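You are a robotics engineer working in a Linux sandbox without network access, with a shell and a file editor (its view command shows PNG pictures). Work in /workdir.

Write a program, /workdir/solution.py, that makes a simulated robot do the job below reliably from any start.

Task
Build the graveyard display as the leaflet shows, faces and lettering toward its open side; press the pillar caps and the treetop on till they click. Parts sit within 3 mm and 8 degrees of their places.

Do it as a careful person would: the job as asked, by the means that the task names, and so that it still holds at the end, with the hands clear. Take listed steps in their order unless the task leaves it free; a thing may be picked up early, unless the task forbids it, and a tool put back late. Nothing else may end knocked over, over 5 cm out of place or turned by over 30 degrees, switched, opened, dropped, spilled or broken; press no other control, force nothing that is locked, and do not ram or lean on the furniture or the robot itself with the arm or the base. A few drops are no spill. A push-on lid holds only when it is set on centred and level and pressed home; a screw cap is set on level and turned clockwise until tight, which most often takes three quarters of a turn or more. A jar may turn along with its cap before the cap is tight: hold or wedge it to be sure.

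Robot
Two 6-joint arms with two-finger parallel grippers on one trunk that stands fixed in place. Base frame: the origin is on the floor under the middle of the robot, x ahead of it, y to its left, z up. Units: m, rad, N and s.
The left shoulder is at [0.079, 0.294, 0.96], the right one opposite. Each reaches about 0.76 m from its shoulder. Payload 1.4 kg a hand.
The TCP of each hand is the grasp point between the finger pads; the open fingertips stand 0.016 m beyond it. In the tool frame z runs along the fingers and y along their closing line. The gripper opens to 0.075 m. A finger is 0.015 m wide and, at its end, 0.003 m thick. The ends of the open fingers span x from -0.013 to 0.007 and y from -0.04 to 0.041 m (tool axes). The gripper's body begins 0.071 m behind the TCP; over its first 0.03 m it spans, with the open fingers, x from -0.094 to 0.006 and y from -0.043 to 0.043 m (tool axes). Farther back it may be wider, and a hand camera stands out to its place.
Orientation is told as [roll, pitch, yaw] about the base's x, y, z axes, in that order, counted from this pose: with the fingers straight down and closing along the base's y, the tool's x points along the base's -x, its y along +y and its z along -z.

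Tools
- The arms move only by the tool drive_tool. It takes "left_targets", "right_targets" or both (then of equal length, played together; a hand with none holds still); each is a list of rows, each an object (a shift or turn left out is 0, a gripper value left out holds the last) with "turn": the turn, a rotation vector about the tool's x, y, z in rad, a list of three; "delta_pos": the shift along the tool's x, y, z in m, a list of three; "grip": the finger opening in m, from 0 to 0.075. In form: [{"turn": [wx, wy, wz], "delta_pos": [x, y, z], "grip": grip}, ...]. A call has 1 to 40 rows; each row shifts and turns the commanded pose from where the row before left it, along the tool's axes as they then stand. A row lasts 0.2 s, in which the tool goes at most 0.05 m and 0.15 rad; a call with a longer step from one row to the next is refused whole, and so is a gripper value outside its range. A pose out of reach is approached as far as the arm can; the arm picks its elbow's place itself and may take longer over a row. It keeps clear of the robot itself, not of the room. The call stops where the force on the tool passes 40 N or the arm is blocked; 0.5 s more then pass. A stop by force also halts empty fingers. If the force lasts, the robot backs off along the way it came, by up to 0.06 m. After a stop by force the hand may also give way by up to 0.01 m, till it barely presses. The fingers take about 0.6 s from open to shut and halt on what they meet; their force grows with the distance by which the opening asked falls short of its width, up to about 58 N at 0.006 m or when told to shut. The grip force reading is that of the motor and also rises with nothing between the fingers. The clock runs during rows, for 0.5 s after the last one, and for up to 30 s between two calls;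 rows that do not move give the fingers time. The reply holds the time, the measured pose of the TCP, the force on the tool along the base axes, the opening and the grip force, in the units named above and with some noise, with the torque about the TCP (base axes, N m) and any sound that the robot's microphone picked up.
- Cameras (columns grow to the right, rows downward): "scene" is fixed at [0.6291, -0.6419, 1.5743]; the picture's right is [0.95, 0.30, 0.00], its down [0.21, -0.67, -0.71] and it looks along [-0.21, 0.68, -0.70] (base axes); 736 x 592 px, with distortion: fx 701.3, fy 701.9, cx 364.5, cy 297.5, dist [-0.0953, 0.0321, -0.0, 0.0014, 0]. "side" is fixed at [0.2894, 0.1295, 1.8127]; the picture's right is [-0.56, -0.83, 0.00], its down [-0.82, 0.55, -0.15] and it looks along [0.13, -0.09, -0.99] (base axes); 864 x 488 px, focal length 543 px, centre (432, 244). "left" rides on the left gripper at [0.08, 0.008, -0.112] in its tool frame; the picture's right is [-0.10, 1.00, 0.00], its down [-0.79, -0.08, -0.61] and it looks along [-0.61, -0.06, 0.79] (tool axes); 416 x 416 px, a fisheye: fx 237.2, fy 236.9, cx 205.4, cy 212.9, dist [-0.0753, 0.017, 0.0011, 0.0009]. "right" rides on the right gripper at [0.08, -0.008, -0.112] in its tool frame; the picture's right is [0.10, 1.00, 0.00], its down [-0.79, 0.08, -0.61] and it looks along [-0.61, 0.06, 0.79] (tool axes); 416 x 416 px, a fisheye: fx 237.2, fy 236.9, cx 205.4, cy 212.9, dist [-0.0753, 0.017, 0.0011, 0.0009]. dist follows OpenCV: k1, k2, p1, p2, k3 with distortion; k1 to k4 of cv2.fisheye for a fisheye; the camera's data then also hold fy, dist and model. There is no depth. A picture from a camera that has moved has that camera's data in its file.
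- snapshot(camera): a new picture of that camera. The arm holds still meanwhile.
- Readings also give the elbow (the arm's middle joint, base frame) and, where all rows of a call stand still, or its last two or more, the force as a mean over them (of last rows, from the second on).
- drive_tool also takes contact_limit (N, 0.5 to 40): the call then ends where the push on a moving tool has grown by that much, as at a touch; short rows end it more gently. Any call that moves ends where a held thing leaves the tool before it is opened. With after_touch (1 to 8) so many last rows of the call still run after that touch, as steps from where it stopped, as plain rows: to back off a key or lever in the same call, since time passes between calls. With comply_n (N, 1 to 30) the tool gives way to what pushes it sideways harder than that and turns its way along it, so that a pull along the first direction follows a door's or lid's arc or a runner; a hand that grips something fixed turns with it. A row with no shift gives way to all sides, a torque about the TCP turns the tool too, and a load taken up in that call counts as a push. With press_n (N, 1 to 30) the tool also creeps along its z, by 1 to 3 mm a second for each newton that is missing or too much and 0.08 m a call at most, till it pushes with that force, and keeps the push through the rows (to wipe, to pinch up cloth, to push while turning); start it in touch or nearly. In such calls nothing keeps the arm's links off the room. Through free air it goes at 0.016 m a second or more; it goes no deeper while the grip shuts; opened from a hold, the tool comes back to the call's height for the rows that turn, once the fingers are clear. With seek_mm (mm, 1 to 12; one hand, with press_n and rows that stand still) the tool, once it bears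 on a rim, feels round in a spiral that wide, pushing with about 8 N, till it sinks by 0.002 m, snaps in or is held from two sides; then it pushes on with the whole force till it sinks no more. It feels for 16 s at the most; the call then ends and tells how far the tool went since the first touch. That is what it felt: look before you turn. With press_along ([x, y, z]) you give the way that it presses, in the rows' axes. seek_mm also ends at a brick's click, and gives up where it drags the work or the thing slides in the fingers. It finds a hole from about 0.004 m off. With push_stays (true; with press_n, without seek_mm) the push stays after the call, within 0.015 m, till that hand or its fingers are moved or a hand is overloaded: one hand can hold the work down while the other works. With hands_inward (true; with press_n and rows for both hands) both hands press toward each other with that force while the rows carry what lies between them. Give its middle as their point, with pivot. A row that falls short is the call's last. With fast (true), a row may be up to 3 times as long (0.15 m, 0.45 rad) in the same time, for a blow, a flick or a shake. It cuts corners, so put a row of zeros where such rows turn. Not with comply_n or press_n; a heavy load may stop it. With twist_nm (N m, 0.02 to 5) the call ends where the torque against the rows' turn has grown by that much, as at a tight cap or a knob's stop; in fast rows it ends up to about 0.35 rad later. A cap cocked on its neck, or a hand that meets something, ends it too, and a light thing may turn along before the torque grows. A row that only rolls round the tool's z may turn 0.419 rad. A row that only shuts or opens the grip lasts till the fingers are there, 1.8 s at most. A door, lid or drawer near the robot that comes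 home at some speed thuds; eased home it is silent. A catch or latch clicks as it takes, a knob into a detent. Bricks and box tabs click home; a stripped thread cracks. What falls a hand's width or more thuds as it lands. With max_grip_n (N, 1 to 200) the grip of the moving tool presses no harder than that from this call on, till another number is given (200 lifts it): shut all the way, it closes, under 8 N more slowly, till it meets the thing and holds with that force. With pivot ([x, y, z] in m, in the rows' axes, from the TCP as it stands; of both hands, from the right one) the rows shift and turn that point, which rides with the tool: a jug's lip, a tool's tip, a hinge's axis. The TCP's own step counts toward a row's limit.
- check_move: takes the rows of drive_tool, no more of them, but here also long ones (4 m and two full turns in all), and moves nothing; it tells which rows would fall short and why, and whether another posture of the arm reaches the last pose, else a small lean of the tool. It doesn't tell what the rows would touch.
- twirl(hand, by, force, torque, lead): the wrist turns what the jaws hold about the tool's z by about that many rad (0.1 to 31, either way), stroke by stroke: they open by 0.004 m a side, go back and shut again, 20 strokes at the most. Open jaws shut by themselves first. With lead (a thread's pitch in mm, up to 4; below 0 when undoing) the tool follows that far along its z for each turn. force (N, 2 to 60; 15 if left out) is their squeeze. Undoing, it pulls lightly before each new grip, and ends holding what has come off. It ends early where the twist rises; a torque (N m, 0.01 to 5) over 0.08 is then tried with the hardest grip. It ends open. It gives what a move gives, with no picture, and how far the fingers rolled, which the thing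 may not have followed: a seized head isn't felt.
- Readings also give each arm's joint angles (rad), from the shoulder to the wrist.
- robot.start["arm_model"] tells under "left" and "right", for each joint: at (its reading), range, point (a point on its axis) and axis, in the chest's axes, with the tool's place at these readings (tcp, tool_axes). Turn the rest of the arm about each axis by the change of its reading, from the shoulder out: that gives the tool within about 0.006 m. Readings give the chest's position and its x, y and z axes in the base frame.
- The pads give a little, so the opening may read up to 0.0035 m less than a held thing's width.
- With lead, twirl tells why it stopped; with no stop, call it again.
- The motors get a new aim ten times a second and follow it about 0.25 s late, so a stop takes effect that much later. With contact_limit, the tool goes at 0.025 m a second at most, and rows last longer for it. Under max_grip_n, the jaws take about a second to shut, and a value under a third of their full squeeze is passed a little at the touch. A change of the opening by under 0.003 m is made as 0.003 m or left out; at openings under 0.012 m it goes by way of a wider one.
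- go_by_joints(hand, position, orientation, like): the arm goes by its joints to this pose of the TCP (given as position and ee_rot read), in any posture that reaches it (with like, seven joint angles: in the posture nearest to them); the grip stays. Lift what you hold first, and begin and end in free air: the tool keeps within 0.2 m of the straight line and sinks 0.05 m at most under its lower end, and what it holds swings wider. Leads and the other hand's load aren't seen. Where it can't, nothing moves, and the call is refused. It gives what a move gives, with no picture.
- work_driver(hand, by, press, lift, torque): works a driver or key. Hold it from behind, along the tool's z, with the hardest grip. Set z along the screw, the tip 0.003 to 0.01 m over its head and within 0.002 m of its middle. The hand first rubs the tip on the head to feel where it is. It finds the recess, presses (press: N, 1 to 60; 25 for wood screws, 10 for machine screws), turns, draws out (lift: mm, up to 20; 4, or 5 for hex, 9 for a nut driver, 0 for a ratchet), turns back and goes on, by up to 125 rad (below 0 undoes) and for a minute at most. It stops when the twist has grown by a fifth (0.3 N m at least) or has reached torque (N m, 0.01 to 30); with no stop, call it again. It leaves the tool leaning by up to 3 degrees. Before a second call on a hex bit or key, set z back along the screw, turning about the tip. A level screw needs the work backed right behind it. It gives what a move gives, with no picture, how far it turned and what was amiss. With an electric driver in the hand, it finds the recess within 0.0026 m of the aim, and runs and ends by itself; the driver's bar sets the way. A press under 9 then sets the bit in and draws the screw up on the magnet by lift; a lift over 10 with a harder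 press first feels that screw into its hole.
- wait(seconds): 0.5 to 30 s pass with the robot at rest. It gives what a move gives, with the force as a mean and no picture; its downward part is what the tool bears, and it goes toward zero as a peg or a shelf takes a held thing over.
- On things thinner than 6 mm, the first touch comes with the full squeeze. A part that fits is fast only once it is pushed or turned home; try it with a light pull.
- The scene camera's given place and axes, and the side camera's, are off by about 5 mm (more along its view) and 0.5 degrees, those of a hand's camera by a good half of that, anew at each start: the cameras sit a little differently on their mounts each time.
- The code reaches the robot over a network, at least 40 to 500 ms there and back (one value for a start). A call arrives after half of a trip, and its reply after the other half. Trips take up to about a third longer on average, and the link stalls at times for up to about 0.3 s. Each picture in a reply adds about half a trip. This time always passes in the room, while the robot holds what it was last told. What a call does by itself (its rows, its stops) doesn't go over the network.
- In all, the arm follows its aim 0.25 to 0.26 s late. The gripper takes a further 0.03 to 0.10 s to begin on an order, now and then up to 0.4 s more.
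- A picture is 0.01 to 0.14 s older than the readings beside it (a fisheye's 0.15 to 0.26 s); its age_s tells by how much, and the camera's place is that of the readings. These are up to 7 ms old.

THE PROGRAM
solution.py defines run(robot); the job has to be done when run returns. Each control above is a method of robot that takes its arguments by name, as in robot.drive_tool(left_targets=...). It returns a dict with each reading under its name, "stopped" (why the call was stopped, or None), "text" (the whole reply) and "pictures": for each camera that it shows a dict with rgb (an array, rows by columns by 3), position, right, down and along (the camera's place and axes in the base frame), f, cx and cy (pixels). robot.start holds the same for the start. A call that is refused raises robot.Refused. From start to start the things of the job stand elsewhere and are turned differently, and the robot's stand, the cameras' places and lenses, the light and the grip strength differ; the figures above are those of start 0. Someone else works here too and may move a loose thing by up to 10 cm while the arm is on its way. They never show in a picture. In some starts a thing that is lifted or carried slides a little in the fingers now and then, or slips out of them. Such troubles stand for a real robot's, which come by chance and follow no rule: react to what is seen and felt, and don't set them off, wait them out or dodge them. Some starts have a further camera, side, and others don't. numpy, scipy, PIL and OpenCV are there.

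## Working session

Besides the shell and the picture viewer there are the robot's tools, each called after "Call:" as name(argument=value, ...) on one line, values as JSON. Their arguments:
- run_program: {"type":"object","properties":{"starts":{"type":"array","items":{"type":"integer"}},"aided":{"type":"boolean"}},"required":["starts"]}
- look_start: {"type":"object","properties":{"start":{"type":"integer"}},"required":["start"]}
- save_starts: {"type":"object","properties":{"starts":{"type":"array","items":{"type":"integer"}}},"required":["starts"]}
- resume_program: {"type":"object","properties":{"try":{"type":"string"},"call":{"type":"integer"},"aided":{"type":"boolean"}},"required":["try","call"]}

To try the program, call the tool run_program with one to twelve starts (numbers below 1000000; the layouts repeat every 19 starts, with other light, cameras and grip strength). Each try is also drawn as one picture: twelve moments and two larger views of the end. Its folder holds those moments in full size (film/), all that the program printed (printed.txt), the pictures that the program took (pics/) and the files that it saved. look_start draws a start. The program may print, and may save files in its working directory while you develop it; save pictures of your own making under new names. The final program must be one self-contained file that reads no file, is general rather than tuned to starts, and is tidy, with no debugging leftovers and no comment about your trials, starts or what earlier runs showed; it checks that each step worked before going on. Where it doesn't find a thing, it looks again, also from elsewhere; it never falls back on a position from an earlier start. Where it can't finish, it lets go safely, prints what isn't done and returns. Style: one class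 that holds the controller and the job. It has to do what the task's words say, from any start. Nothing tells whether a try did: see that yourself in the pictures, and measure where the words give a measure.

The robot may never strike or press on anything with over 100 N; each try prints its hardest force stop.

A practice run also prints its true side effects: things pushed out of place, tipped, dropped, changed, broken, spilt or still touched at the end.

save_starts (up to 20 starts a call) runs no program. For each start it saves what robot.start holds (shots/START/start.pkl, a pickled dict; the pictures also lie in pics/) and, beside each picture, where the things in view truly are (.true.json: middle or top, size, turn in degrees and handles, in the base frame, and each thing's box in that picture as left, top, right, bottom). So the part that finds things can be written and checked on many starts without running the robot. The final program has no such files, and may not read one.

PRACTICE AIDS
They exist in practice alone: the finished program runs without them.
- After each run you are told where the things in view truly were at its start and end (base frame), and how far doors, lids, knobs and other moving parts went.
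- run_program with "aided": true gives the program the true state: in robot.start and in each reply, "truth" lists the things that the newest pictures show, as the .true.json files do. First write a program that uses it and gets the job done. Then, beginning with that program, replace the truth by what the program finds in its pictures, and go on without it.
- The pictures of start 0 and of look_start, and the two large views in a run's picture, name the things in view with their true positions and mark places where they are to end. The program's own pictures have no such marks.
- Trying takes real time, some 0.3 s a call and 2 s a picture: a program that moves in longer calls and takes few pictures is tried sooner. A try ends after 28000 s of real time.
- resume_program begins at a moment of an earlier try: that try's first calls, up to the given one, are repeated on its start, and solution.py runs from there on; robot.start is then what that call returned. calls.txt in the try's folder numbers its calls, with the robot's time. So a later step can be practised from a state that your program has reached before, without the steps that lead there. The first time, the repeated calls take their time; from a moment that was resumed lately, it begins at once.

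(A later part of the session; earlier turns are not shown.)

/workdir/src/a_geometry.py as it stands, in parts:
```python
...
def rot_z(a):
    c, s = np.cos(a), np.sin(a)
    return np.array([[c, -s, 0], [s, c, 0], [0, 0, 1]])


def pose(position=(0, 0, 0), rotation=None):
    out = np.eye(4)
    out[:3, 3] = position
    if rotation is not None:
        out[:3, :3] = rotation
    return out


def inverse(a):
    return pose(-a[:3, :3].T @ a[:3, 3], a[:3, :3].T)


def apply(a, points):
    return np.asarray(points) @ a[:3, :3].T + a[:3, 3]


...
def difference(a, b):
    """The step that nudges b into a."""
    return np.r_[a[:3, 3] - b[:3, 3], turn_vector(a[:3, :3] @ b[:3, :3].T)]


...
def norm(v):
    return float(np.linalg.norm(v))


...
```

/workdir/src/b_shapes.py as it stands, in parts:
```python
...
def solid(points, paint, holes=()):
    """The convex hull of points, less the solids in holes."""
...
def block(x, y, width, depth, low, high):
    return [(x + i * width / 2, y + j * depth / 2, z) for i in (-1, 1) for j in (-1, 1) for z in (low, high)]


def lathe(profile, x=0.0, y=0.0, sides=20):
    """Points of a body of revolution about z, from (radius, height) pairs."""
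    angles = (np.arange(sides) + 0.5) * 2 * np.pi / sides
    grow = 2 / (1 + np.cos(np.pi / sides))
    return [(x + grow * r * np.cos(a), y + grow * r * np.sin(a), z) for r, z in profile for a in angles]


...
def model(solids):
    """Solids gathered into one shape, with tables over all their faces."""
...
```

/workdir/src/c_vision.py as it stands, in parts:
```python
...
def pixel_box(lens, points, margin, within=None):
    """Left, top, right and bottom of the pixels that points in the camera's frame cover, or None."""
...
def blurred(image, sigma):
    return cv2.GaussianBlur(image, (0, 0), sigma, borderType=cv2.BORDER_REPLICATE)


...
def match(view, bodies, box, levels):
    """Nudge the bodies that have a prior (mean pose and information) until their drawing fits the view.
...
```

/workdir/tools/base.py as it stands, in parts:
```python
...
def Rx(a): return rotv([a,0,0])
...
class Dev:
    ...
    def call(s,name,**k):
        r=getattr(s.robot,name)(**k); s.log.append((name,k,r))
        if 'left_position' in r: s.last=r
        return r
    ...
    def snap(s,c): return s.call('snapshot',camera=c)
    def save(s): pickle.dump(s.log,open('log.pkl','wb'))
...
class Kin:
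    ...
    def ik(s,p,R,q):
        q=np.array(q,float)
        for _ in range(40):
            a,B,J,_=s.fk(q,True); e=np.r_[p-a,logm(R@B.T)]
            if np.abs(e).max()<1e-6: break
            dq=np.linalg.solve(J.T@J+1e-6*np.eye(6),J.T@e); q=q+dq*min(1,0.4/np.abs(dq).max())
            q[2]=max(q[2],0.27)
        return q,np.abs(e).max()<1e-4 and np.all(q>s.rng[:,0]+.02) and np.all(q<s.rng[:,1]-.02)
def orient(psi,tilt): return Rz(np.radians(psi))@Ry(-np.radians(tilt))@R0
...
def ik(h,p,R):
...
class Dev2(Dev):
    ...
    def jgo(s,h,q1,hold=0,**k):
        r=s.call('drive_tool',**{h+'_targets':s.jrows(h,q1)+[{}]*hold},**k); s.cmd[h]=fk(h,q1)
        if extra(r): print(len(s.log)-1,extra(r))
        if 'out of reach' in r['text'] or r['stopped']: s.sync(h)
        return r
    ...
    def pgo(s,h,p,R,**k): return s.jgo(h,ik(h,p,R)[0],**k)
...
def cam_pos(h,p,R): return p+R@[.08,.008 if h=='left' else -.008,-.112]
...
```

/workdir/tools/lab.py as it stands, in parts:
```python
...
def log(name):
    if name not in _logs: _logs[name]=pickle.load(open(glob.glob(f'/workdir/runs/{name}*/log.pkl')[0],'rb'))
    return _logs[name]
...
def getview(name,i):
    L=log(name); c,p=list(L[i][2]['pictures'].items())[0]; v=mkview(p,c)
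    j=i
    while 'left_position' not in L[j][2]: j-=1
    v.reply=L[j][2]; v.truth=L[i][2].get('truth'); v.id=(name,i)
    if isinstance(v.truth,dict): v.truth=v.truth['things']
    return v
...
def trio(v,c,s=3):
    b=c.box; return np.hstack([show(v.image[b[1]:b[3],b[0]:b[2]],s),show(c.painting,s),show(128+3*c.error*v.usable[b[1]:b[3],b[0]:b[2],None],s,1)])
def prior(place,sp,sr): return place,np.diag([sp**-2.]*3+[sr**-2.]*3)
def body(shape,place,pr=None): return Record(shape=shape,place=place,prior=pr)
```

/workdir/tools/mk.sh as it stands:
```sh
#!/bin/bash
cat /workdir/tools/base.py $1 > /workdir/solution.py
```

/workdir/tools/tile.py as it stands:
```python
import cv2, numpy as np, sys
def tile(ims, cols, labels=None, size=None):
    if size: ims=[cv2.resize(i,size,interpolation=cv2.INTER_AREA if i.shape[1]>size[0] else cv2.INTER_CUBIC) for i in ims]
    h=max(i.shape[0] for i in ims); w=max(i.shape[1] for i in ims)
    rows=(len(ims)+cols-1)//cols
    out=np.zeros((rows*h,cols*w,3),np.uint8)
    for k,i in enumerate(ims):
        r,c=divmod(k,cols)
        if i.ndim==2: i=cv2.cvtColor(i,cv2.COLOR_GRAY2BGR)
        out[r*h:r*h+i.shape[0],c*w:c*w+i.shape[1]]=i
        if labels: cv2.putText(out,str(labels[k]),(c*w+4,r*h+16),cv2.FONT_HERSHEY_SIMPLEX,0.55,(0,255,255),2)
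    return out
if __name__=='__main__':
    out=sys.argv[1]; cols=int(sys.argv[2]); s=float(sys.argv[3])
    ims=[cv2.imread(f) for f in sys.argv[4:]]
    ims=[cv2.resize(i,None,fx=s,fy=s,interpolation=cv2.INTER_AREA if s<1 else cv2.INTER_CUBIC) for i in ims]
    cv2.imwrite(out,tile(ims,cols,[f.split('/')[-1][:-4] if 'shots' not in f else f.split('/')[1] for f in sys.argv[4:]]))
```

View /workdir/tmp/a.png

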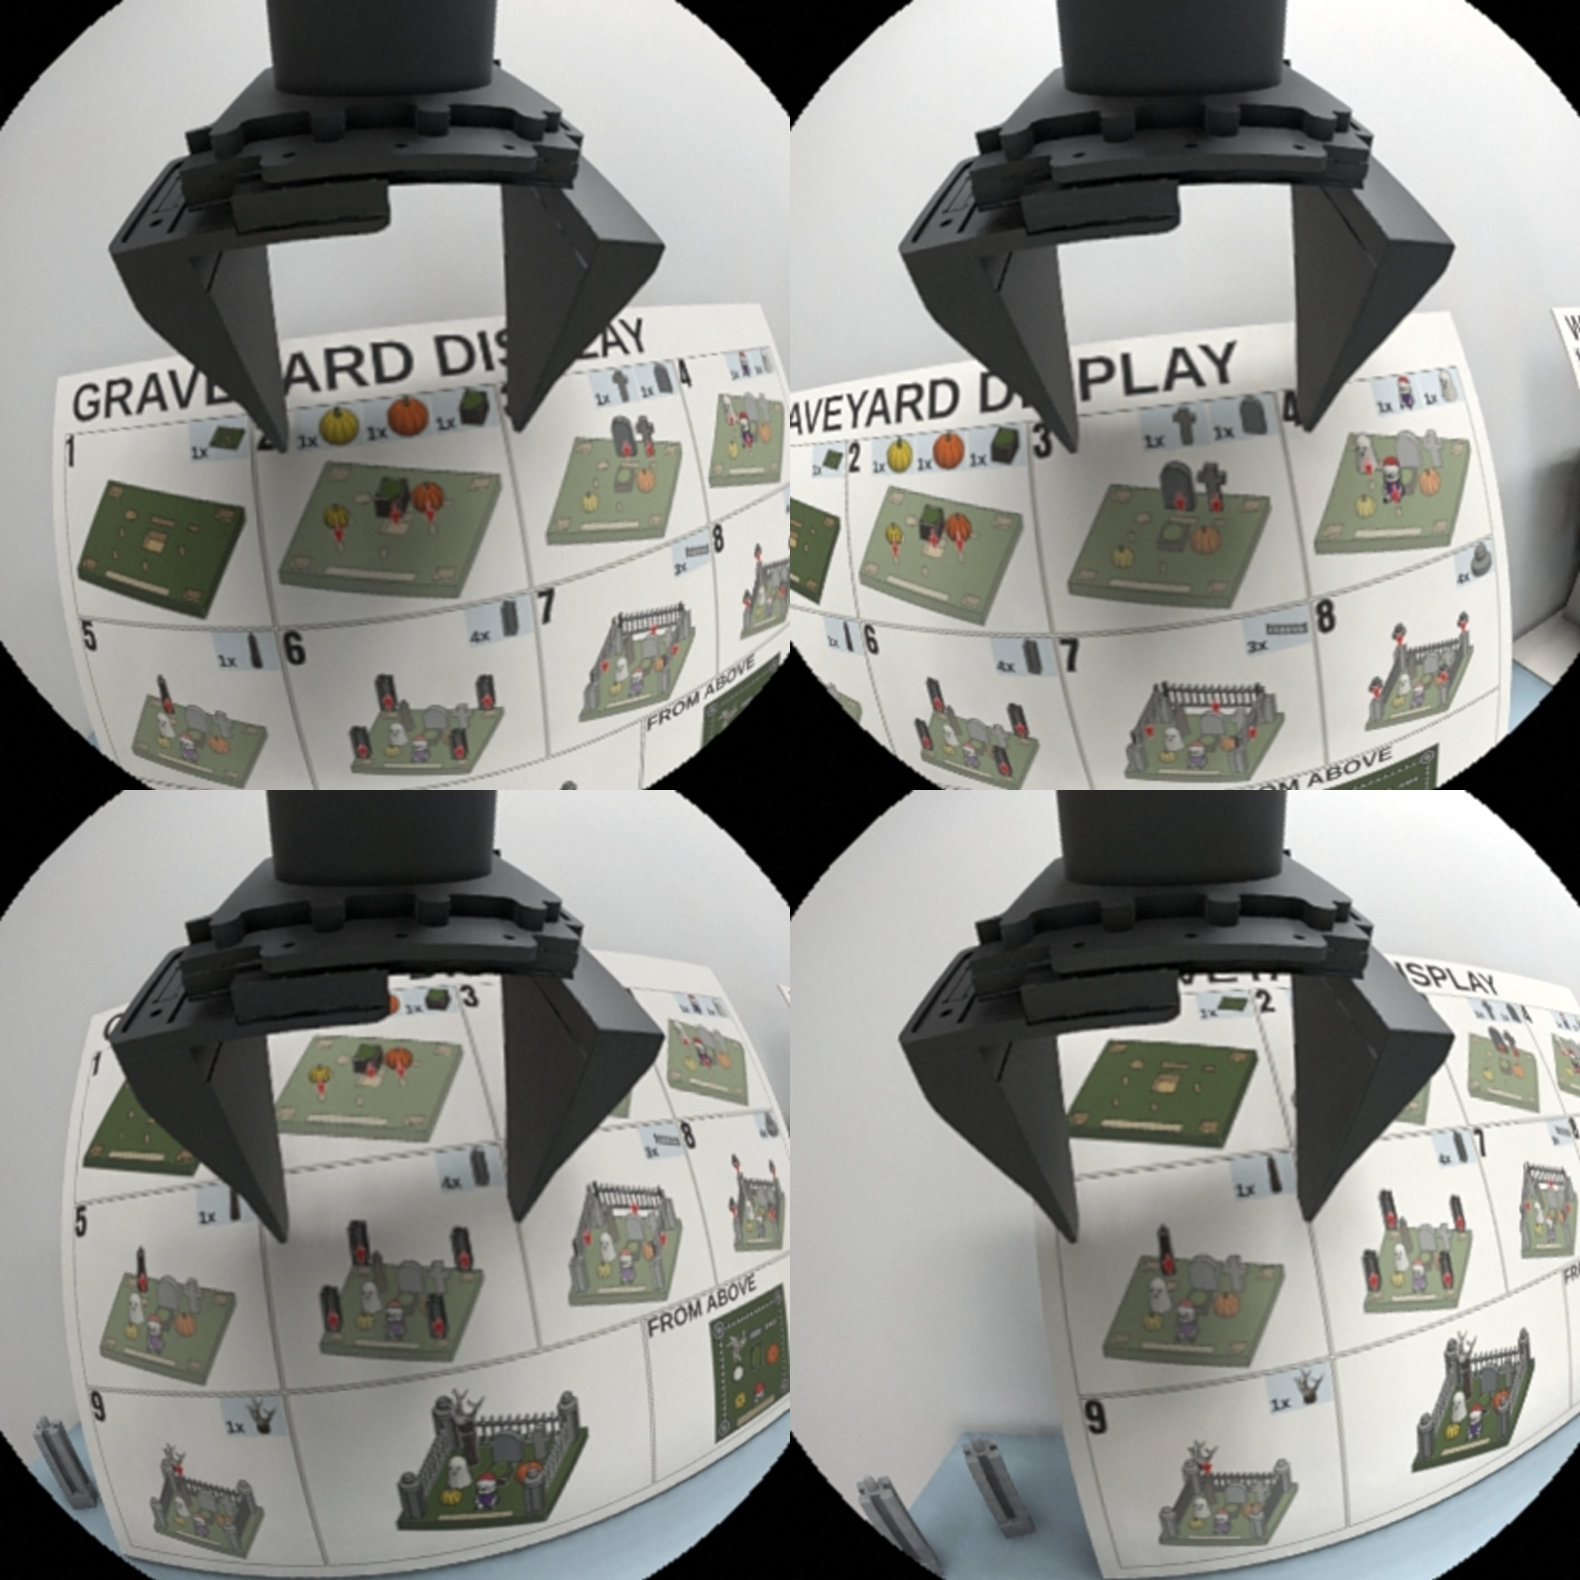

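View /workdir/tmp/b.png

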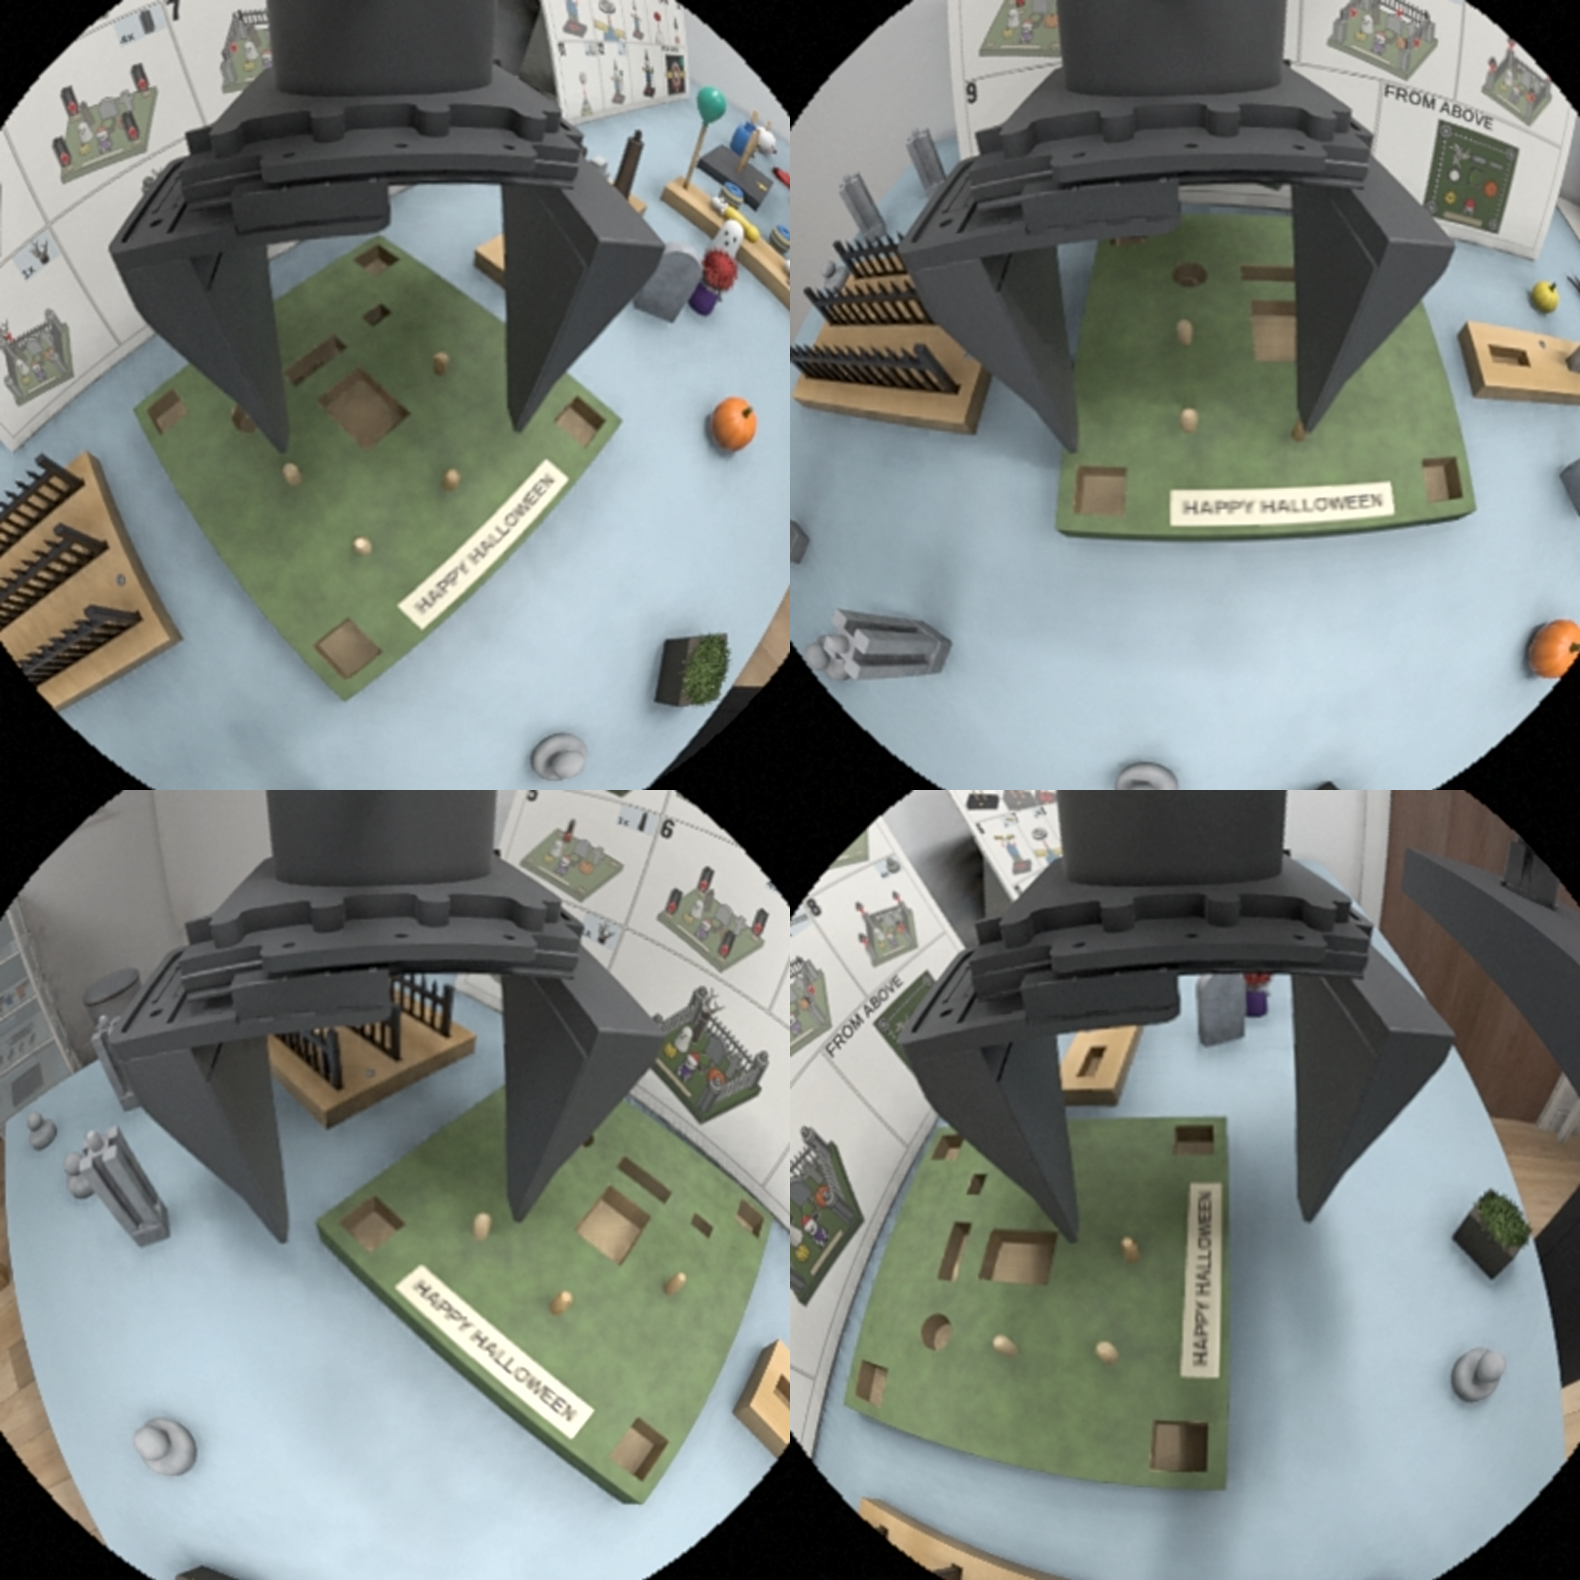

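```bash
cd /workdir && cat > tmp/t1.py <<'E'
exec(open('/workdir/tools/lab.py').read())
def plinth(H=14,D=10,c=68.5,cw=19):
    holes=[solid(block(i*c,j*c,cw,cw,H-D,H+2),'bare') for i in(-1,1) for j in(-1,1)]
    holes+=[solid(block(4,36.5,31,11,H-D,H+2),'bare'),solid(block(42,36.5,13,9,H-D,H+2),'bare'),solid(block(3.5,2.5,25,33,H-D,H+2),'bare'),
      solid(lathe([(8.5,H-D),(8.5,H+2)],-37,35),'bare')]
    S=[solid(block(0,0,168,168,0,H),'grass',holes),solid(block(0,-76,86,13.5,H-1,H+.2),'label')]
    for x,y in [(-38.5,-3),(42,-7),(-36.5,-43),(6,-47)]: S.append(solid(lathe([(3,H-1),(3,23),(2.2,26),(1,27)],x,y,12),'peg'))
    return model(S)
P=plinth(); out=[]
for i in (5,7,9,11,13):
    v=getview('006',i)
    t=[t for t in v.truth if 'plinth' in t['name']][0]; print(t['centre'],t['yaw'])
    W=pose([*t['centre'][:2],.74],rot_z(t['yaw']*DEG))
    b=body(P,inverse(v.pose)@W); b.prior=prior(b.place,.02,.1)
    dark=blurred(v.image,1.5); g=(dark[...,1]-dark[...,2]<6)&(dark.max(-1)<95)&(dark[...,0]-dark[...,2]<6)
    g=cv2.dilate(cv2.morphologyEx(g.astype(np.uint8),cv2.MORPH_OPEN,np.ones((3,3))),np.ones((7,7)))
    v.usable&=g==0
    t0=time.time(); box=pixel_box(v.lens,apply(b.place,P.frame),25)
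    c=match(v,[b],box,[6,6,6,4,4,3,2,1,1,0,0,0]); print(time.time()-t0, difference(v.pose@b.place,W)*[1e3,1e3,1e3,57,57,57],np.sqrt(np.diag(np.linalg.inv(b.evidence.information)))*[1e3,1e3,1e3,57,57,57])
    out.append(trio(v,c,1.5))
cv2.imwrite('tmp/a.png',tile(out[:4],1))
E
python tmp/t1.py
```

```text
[0.435, 0.057, 0.753] -86.0
0.403583288192749 [-15.69   0.72   2.2   -1.19   1.42   2.77] [0.04 0.05 0.1  0.09 0.07 0.05]
[0.445, 0.055, 0.753] -86.0
0.28479480743408203 [-1.48  0.95  5.38  0.28  1.33  3.7 ] [0.07 0.07 0.12 0.1  0.12 0.05]
[0.445, 0.055, 0.753] -86.0
0.36151909828186035 [ 1.82  0.46  4.42 -0.69 -0.22  3.09] [0.04 0.05 0.07 0.09 0.07 0.04]
[0.445, 0.055, 0.753] -86.0
0.2745931148529053 [-5.35  2.95  0.43 -1.02  1.75  2.77] [0.04 0.05 0.11 0.09 0.07 0.05]
[0.445, 0.055, 0.753] -86.0
0.22721028327941895 [-2.18 -0.07  1.75 -1.56  1.25  2.29] [0.08 0.05 0.13 0.05 0.1  0.04]
```

View /workdir/tmp/a.png

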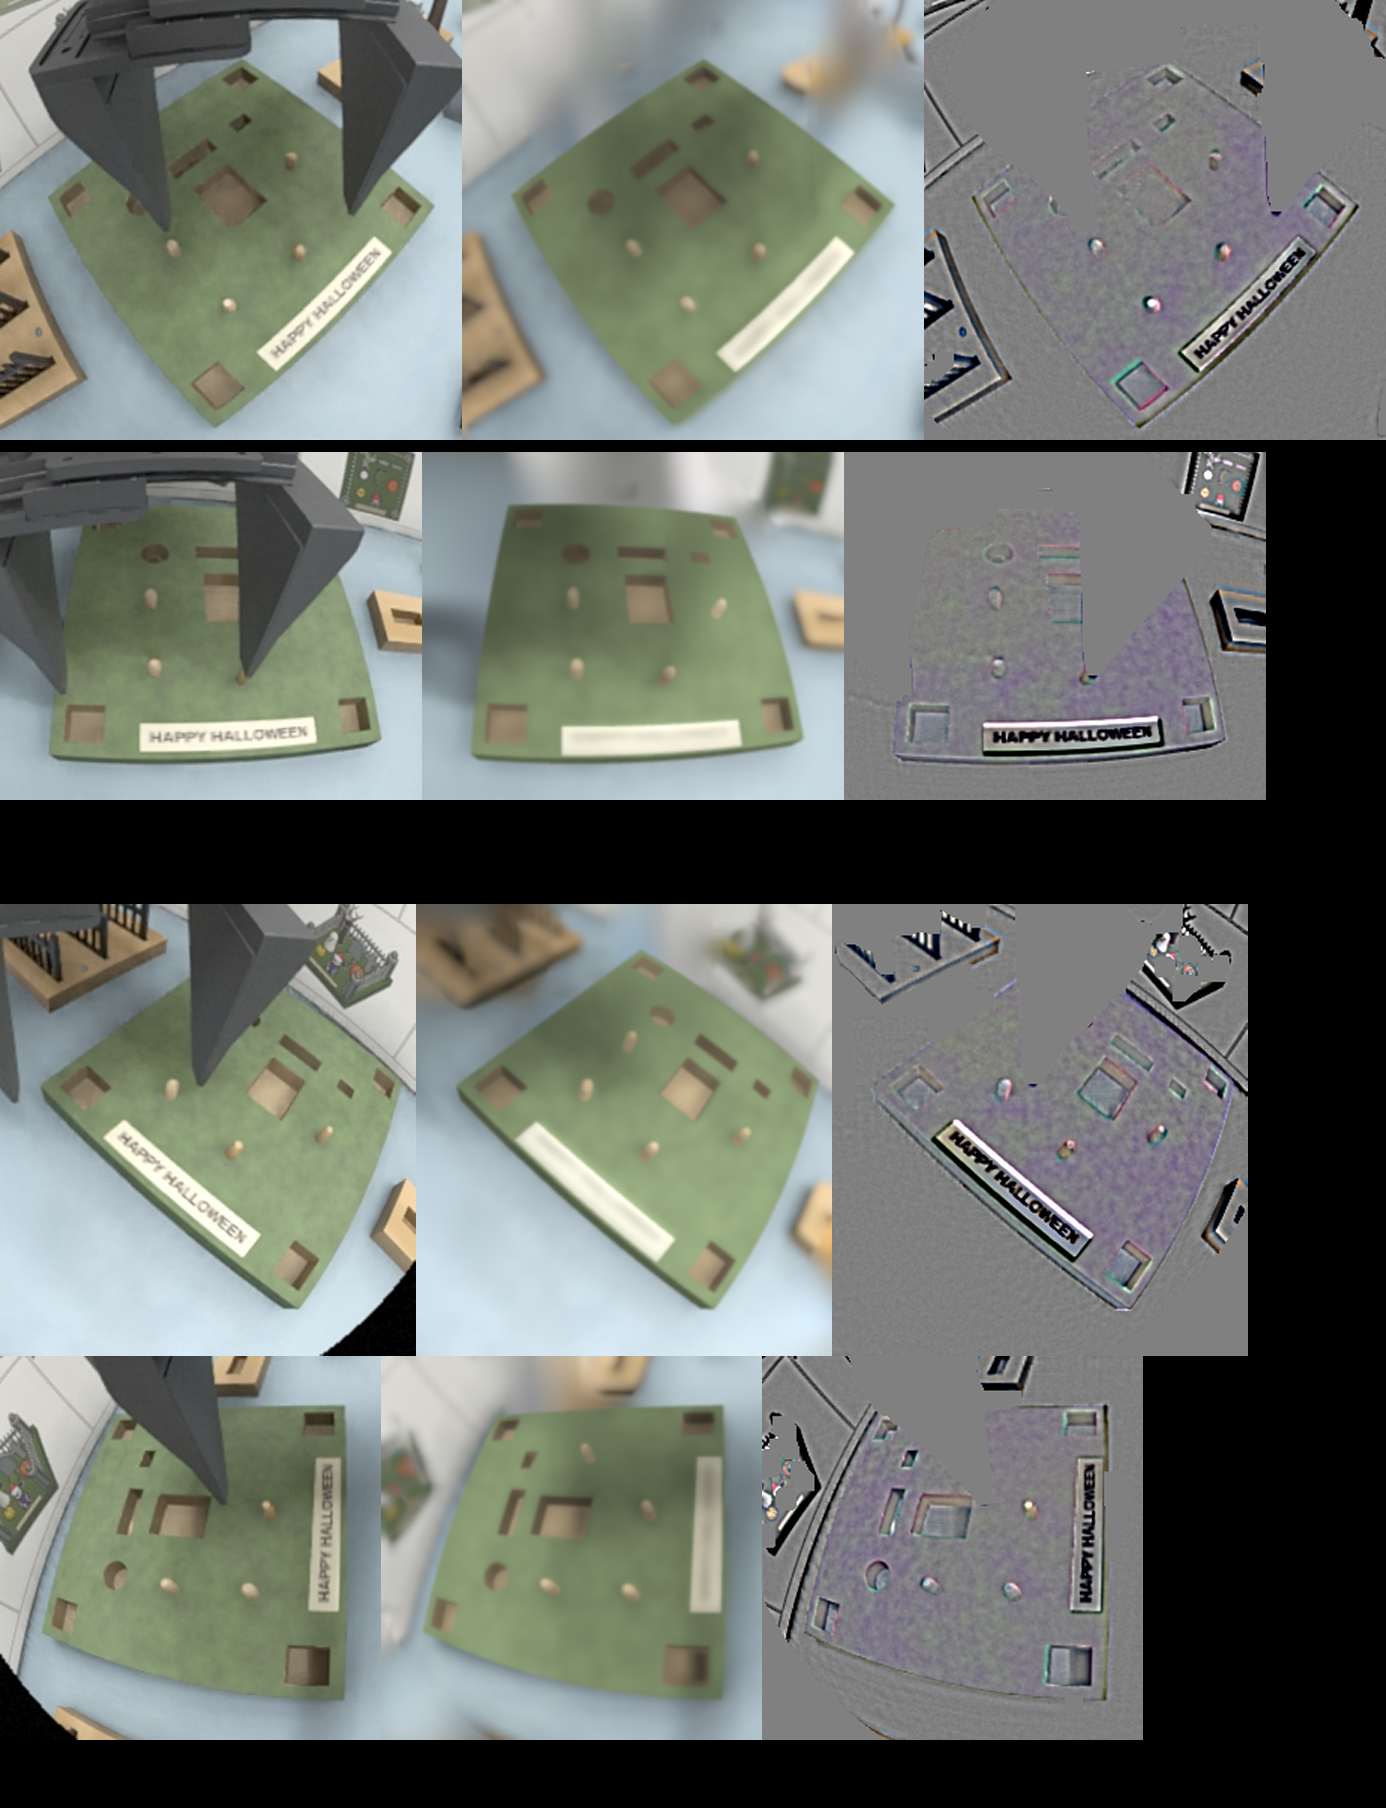

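```bash
cd /workdir
cat > tmp/e2.py <<'E'
def run(robot):
    d=Dev2(robot); rng=np.random.default_rng(1)
    T=robot.start['truth']; T=T['things'] if isinstance(T,dict) else T
    c=np.array([t for t in T if 'plinth' in t['name']][0]['centre'])
    try:
        park={'left':[0.28,0.45,0.98],'right':[0.28,-0.45,0.98]}
        for h in park: d.pgo(h,park[h],orient(0,15))
        for h in ('left','right'):
            for g in (0.075,0.06,0.045,0.03,0.015,0.0):
                if h=='left' or g in (0.075,0.03,0.0):
                    if g==0.075: d.pgo(h,[0.36,0.2 if h=='left' else -0.2,1.0],orient(0,65))
                    d.call('drive_tool',**{h+'_targets':[{'grip':g},{}]}); d.snap(h)
            d.call('drive_tool',**{h+'_targets':[{'grip':0.075}]})
            n=0
            while n<36:
                a=np.degrees(np.arctan2(c[1]-(.3 if h=='left' else -.3),c[0]-.06))
                ps=a+rng.uniform(-70,70); R=orient(ps,rng.uniform(-10,45))@Rx(np.radians(rng.uniform(-20,20)))
                p=np.r_[c[:2]+rng.uniform([-.2,-.14],[0.0,.14]),rng.uniform(.85,.93)]
                q,m=ik(h,p,R); cp=cam_pos(h,p,R); v=c-cp
                if m<0.08 or cp[0]<0.22 or cp[2]<0.88 or (R@[-.61,0,.79])@v/np.linalg.norm(v)<0.9 or (R@[-.79,0,-.61])@v/np.linalg.norm(v)>0.12: continue
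                if np.abs(q-ik(h,*d.cmd[h])[0]).max()>1.2 and n: continue
                d.jgo(h,q); d.snap(h); n+=1
                if n%6==0:
                    for k in range(2):
                        d.jgo(h,q+rng.choice([-1,1],6)*0.025); d.snap(h)
            d.pgo(h,[0.33,0.2 if h=='left' else -0.2,0.96],orient(0,20)); d.pgo(h,park[h],orient(0,15))
    finally: d.save()
E
tools/mk.sh tmp/e2.py
```

```text
(no output)
```

Call:
run_program(starts=[0,3,5,12], aided=true)

```text
start 0: the program ran to its end; ended at 215 s after 220 calls; force stops 0; side effects: none; picture: runs/011_start0/film.png
truly, at the start (base frame, m): display plinth middle [0.567, 0.063, 0.753], turned -90.0 degrees; stone pillar middle [0.355, 0.227, 0.772], turned 8.0 degrees; stone pillar middle [0.445, 0.305, 0.772], turned 159.0 degrees; stone pillar middle [0.509, 0.186, 0.772], turned 110.0 degrees; stone pillar middle [0.401, 0.273, 0.772], turned 6.0 degrees; fence panel middle [0.635, 0.255, 0.766], turned -90.0 degrees; fence panel middle [0.597, 0.255, 0.766], turned -90.0 degrees; fence panel middle [0.559, 0.255, 0.766], turned -90.0 degrees; headstone middle [0.524, -0.148, 0.767], turned -7.0 degrees; stone cross middle [0.6, -0.141, 0.773], turned -90.0 degrees; tree trunk middle [0.6, -0.195, 0.78], turned -90.0 degrees; moss mound middle [0.517, -0.09, 0.753], turned -38.0 degrees; orange model pumpkin middle [0.456, -0.201, 0.755], turned -29.0 degrees; yellow model pumpkin middle [0.404, 0.213, 0.752], turned -120.0 degrees; model ghost middle [0.388, -0.084, 0.76], turned -57.0 degrees; tiny doll middle [0.715, -0.146, 0.762], turned -45.0 degrees
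truly, at the end (base frame, m): display plinth middle [0.567, 0.063, 0.753], turned -90.0 degrees; stone pillar middle [0.355, 0.227, 0.772], turned 8.0 degrees; stone pillar middle [0.445, 0.305, 0.772], turned 159.0 degrees; stone pillar middle [0.509, 0.186, 0.772], turned 110.0 degrees; stone pillar middle [0.401, 0.273, 0.772], turned 6.0 degrees; fence panel middle [0.635, 0.255, 0.766], turned -90.0 degrees; fence panel middle [0.597, 0.255, 0.766], turned -90.0 degrees; fence panel middle [0.559, 0.255, 0.766], turned -90.0 degrees; headstone middle [0.524, -0.148, 0.767], turned -7.0 degrees; stone cross middle [0.6, -0.141, 0.773], turned -90.0 degrees; tree trunk middle [0.6, -0.195, 0.78], turned -90.0 degrees; moss mound middle [0.517, -0.09, 0.753], turned -38.0 degrees; orange model pumpkin middle [0.456, -0.201, 0.755], turned -29.0 degrees; yellow model pumpkin middle [0.404, 0.213, 0.752], turned -120.0 degrees; model ghost middle [0.388, -0.084, 0.76], turned -57.0 degrees; tiny doll middle [0.715, -0.146, 0.762], turned -45.0 degrees

start 3: the program ran to its end; ended at 223 s after 220 calls; force stops 0; side effects: none; picture: runs/011_start3/film.png
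truly, at the start (base frame, m): display plinth middle [0.494, 0.046, 0.753], turned -89.0 degrees; stone pillar middle [0.405, 0.186, 0.772], turned -5.0 degrees; stone pillar middle [0.285, 0.21, 0.772], turned -171.0 degrees; stone pillar middle [0.321, 0.288, 0.772], turned -166.0 degrees; stone pillar middle [0.267, 0.292, 0.772], turned 152.0 degrees; fence panel middle [0.535, 0.255, 0.766], turned -90.0 degrees; fence panel middle [0.497, 0.255, 0.766], turned -90.0 degrees; fence panel middle [0.459, 0.255, 0.766], turned -90.0 degrees; headstone middle [0.425, -0.131, 0.767], turned 92.0 degrees; stone cross middle [0.5, -0.141, 0.773], turned -90.0 degrees; tree trunk middle [0.5, -0.195, 0.78], turned -90.0 degrees; moss mound middle [0.274, -0.113, 0.753], turned -52.0 degrees; orange model pumpkin middle [0.325, -0.113, 0.755], turned -89.0 degrees; yellow model pumpkin middle [0.403, -0.198, 0.752], turned -156.0 degrees; model ghost middle [0.368, -0.076, 0.76], turned -90.0 degrees; tiny doll middle [0.572, -0.122, 0.762], turned -49.0 degrees
truly, at the end (base frame, m): display plinth middle [0.494, 0.046, 0.753], turned -89.0 degrees; stone pillar middle [0.405, 0.186, 0.772], turned -5.0 degrees; stone pillar middle [0.285, 0.21, 0.772], turned -171.0 degrees; stone pillar middle [0.321, 0.288, 0.772], turned -166.0 degrees; stone pillar middle [0.267, 0.292, 0.772], turned 152.0 degrees; fence panel middle [0.535, 0.255, 0.766], turned -90.0 degrees; fence panel middle [0.497, 0.255, 0.766], turned -90.0 degrees; fence panel middle [0.459, 0.255, 0.766], turned -90.0 degrees; headstone middle [0.425, -0.131, 0.767], turned 92.0 degrees; stone cross middle [0.5, -0.141, 0.773], turned -90.0 degrees; tree trunk middle [0.5, -0.195, 0.78], turned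 -90.0 degrees; moss mound middle [0.274, -0.113, 0.753], turned -52.0 degrees; orange model pumpkin middle [0.325, -0.113, 0.755], turned -89.0 degrees; yellow model pumpkin middle [0.403, -0.198, 0.752], turned -156.0 degrees; model ghost middle [0.368, -0.076, 0.76], turned -90.0 degrees; tiny doll middle [0.572, -0.122, 0.762], turned -49.0 degrees

start 5: the program ran to its end; ended at 242 s after 220 calls; force stops 0; side effects: none; picture: runs/011_start5/film.png
truly, at the start (base frame, m): display plinth middle [0.589, 0.019, 0.753], turned -84.0 degrees; stone pillar middle [0.446, 0.264, 0.772], turned 17.0 degrees; stone pillar middle [0.463, 0.009, 0.772], turned -19.0 degrees; stone pillar middle [0.461, 0.156, 0.772], turned 29.0 degrees; stone pillar middle [0.429, 0.196, 0.772], turned -172.0 degrees; fence panel middle [0.635, 0.205, 0.766], turned -90.0 degrees; fence panel middle [0.597, 0.205, 0.766], turned -90.0 degrees; fence panel middle [0.559, 0.205, 0.766], turned -90.0 degrees; headstone middle [0.712, -0.264, 0.767], turned -148.0 degrees; stone cross middle [0.6, -0.191, 0.773], turned -90.0 degrees; tree trunk middle [0.6, -0.245, 0.78], turned -90.0 degrees; moss mound middle [0.458, -0.101, 0.753], turned 85.0 degrees; orange model pumpkin middle [0.39, -0.07, 0.755], turned 146.0 degrees; yellow model pumpkin middle [0.485, -0.268, 0.752], turned -168.0 degrees; model ghost middle [0.658, -0.222, 0.76], turned -119.0 degrees; tiny doll middle [0.655, -0.303, 0.762], turned -24.0 degrees
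truly, at the end (base frame, m): display plinth middle [0.589, 0.019, 0.753], turned -84.0 degrees; stone pillar middle [0.446, 0.264, 0.772], turned 17.0 degrees; stone pillar middle [0.463, 0.009, 0.772], turned -19.0 degrees; stone pillar middle [0.461, 0.156, 0.772], turned 29.0 degrees; stone pillar middle [0.429, 0.196, 0.772], turned -172.0 degrees; fence panel middle [0.635, 0.205, 0.766], turned -90.0 degrees; fence panel middle [0.597, 0.205, 0.766], turned -90.0 degrees; fence panel middle [0.559, 0.205, 0.766], turned -90.0 degrees; headstone middle [0.712, -0.264, 0.767], turned -148.0 degrees; stone cross middle [0.6, -0.191, 0.773], turned -90.0 degrees; tree trunk middle [0.6, -0.245, 0.78], turned -90.0 degrees; moss mound middle [0.458, -0.101, 0.753], turned 85.0 degrees; orange model pumpkin middle [0.39, -0.07, 0.755], turned 146.0 degrees; yellow model pumpkin middle [0.485, -0.268, 0.752], turned -168.0 degrees; model ghost middle [0.658, -0.222, 0.76], turned -119.0 degrees; tiny doll middle [0.655, -0.303, 0.762], turned -24.0 degrees

start 12: the program ran to its end; ended at 224 s after 220 calls; force stops 0; side effects: none; picture: runs/011_start12/film.png
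truly, at the start (base frame, m): display plinth middle [0.452, 0.124, 0.753], turned -89.0 degrees; stone pillar middle [0.404, 0.416, 0.772], turned 75.0 degrees; stone pillar middle [0.309, 0.263, 0.772], turned -4.0 degrees; stone pillar middle [0.606, 0.354, 0.772], turned -170.0 degrees; stone pillar middle [0.35, 0.243, 0.772], turned 163.0 degrees; fence panel middle [0.535, 0.305, 0.766], turned -90.0 degrees; fence panel middle [0.497, 0.305, 0.766], turned -90.0 degrees; fence panel middle [0.459, 0.305, 0.766], turned -90.0 degrees; headstone middle [0.521, -0.247, 0.767], turned 119.0 degrees; stone cross middle [0.5, -0.091, 0.773], turned -90.0 degrees; tree trunk middle [0.5, -0.145, 0.78], turned -90.0 degrees; moss mound middle [0.573, 0.123, 0.753], turned -12.0 degrees; orange model pumpkin middle [0.377, -0.045, 0.755], turned 12.0 degrees; yellow model pumpkin middle [0.571, 0.043, 0.752], turned -152.0 degrees; model ghost middle [0.304, -0.001, 0.76], turned -12.0 degrees; tiny doll middle [0.314, 0.182, 0.762], turned -76.0 degrees
truly, at the end (base frame, m): display plinth middle [0.452, 0.124, 0.753], turned -89.0 degrees; stone pillar middle [0.404, 0.416, 0.772], turned 75.0 degrees; stone pillar middle [0.309, 0.263, 0.772], turned -4.0 degrees; stone pillar middle [0.606, 0.354, 0.772], turned -170.0 degrees; stone pillar middle [0.35, 0.243, 0.772], turned 163.0 degrees; fence panel middle [0.535, 0.305, 0.766], turned -90.0 degrees; fence panel middle [0.497, 0.305, 0.766], turned -90.0 degrees; fence panel middle [0.459, 0.305, 0.766], turned -90.0 degrees; headstone middle [0.521, -0.247, 0.767], turned 119.0 degrees; stone cross middle [0.5, -0.091, 0.773], turned -90.0 degrees; tree trunk middle [0.5, -0.145, 0.78], turned -90.0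 degrees; moss mound middle [0.573, 0.123, 0.753], turned -12.0 degrees; orange model pumpkin middle [0.377, -0.045, 0.755], turned 12.0 degrees; yellow model pumpkin middle [0.571, 0.043, 0.752], turned -152.0 degrees; model ghost middle [0.304, -0.001, 0.76], turned -12.0 degrees; tiny doll middle [0.314, 0.182, 0.762], turned -76.0 degrees
```

```bash
ls /workdir/runs
```

```text
002_start1
004_start13
005_start13
006_start13
007_start13
008_start12
008_start13
009_start0
010_start0
011_start0
011_start12
011_start3
011_start5
```

```bash
cd /workdir && python -c "
exec(open('tools/lab.py').read())
L=log('011_start3')
I=[i for i,(c,a,r) in enumerate(L) if c=='snapshot'][:6]; print(I,[getview('011_start3',i).reply['left_finger_gap'] for i in I])
ims=[]
for i in (I[0],I[2],I[3],I[5]):
    im=getview('011_start3',i).image[::-1,::-1,::-1][20:260,40:380]
    im=cv2.resize((255*np.clip(im/140,0,1)**0.7).astype(np.uint8),None,fx=2.8,fy=2.8,interpolation=cv2.INTER_CUBIC); ims.append(im)
cv2.imwrite('tmp/a.png',tile(ims,2))
"
```

```text
[5, 7, 9, 11, 13, 15] [0.075, 0.06, 0.0451, 0.0299, 0.015, 0.0]
```

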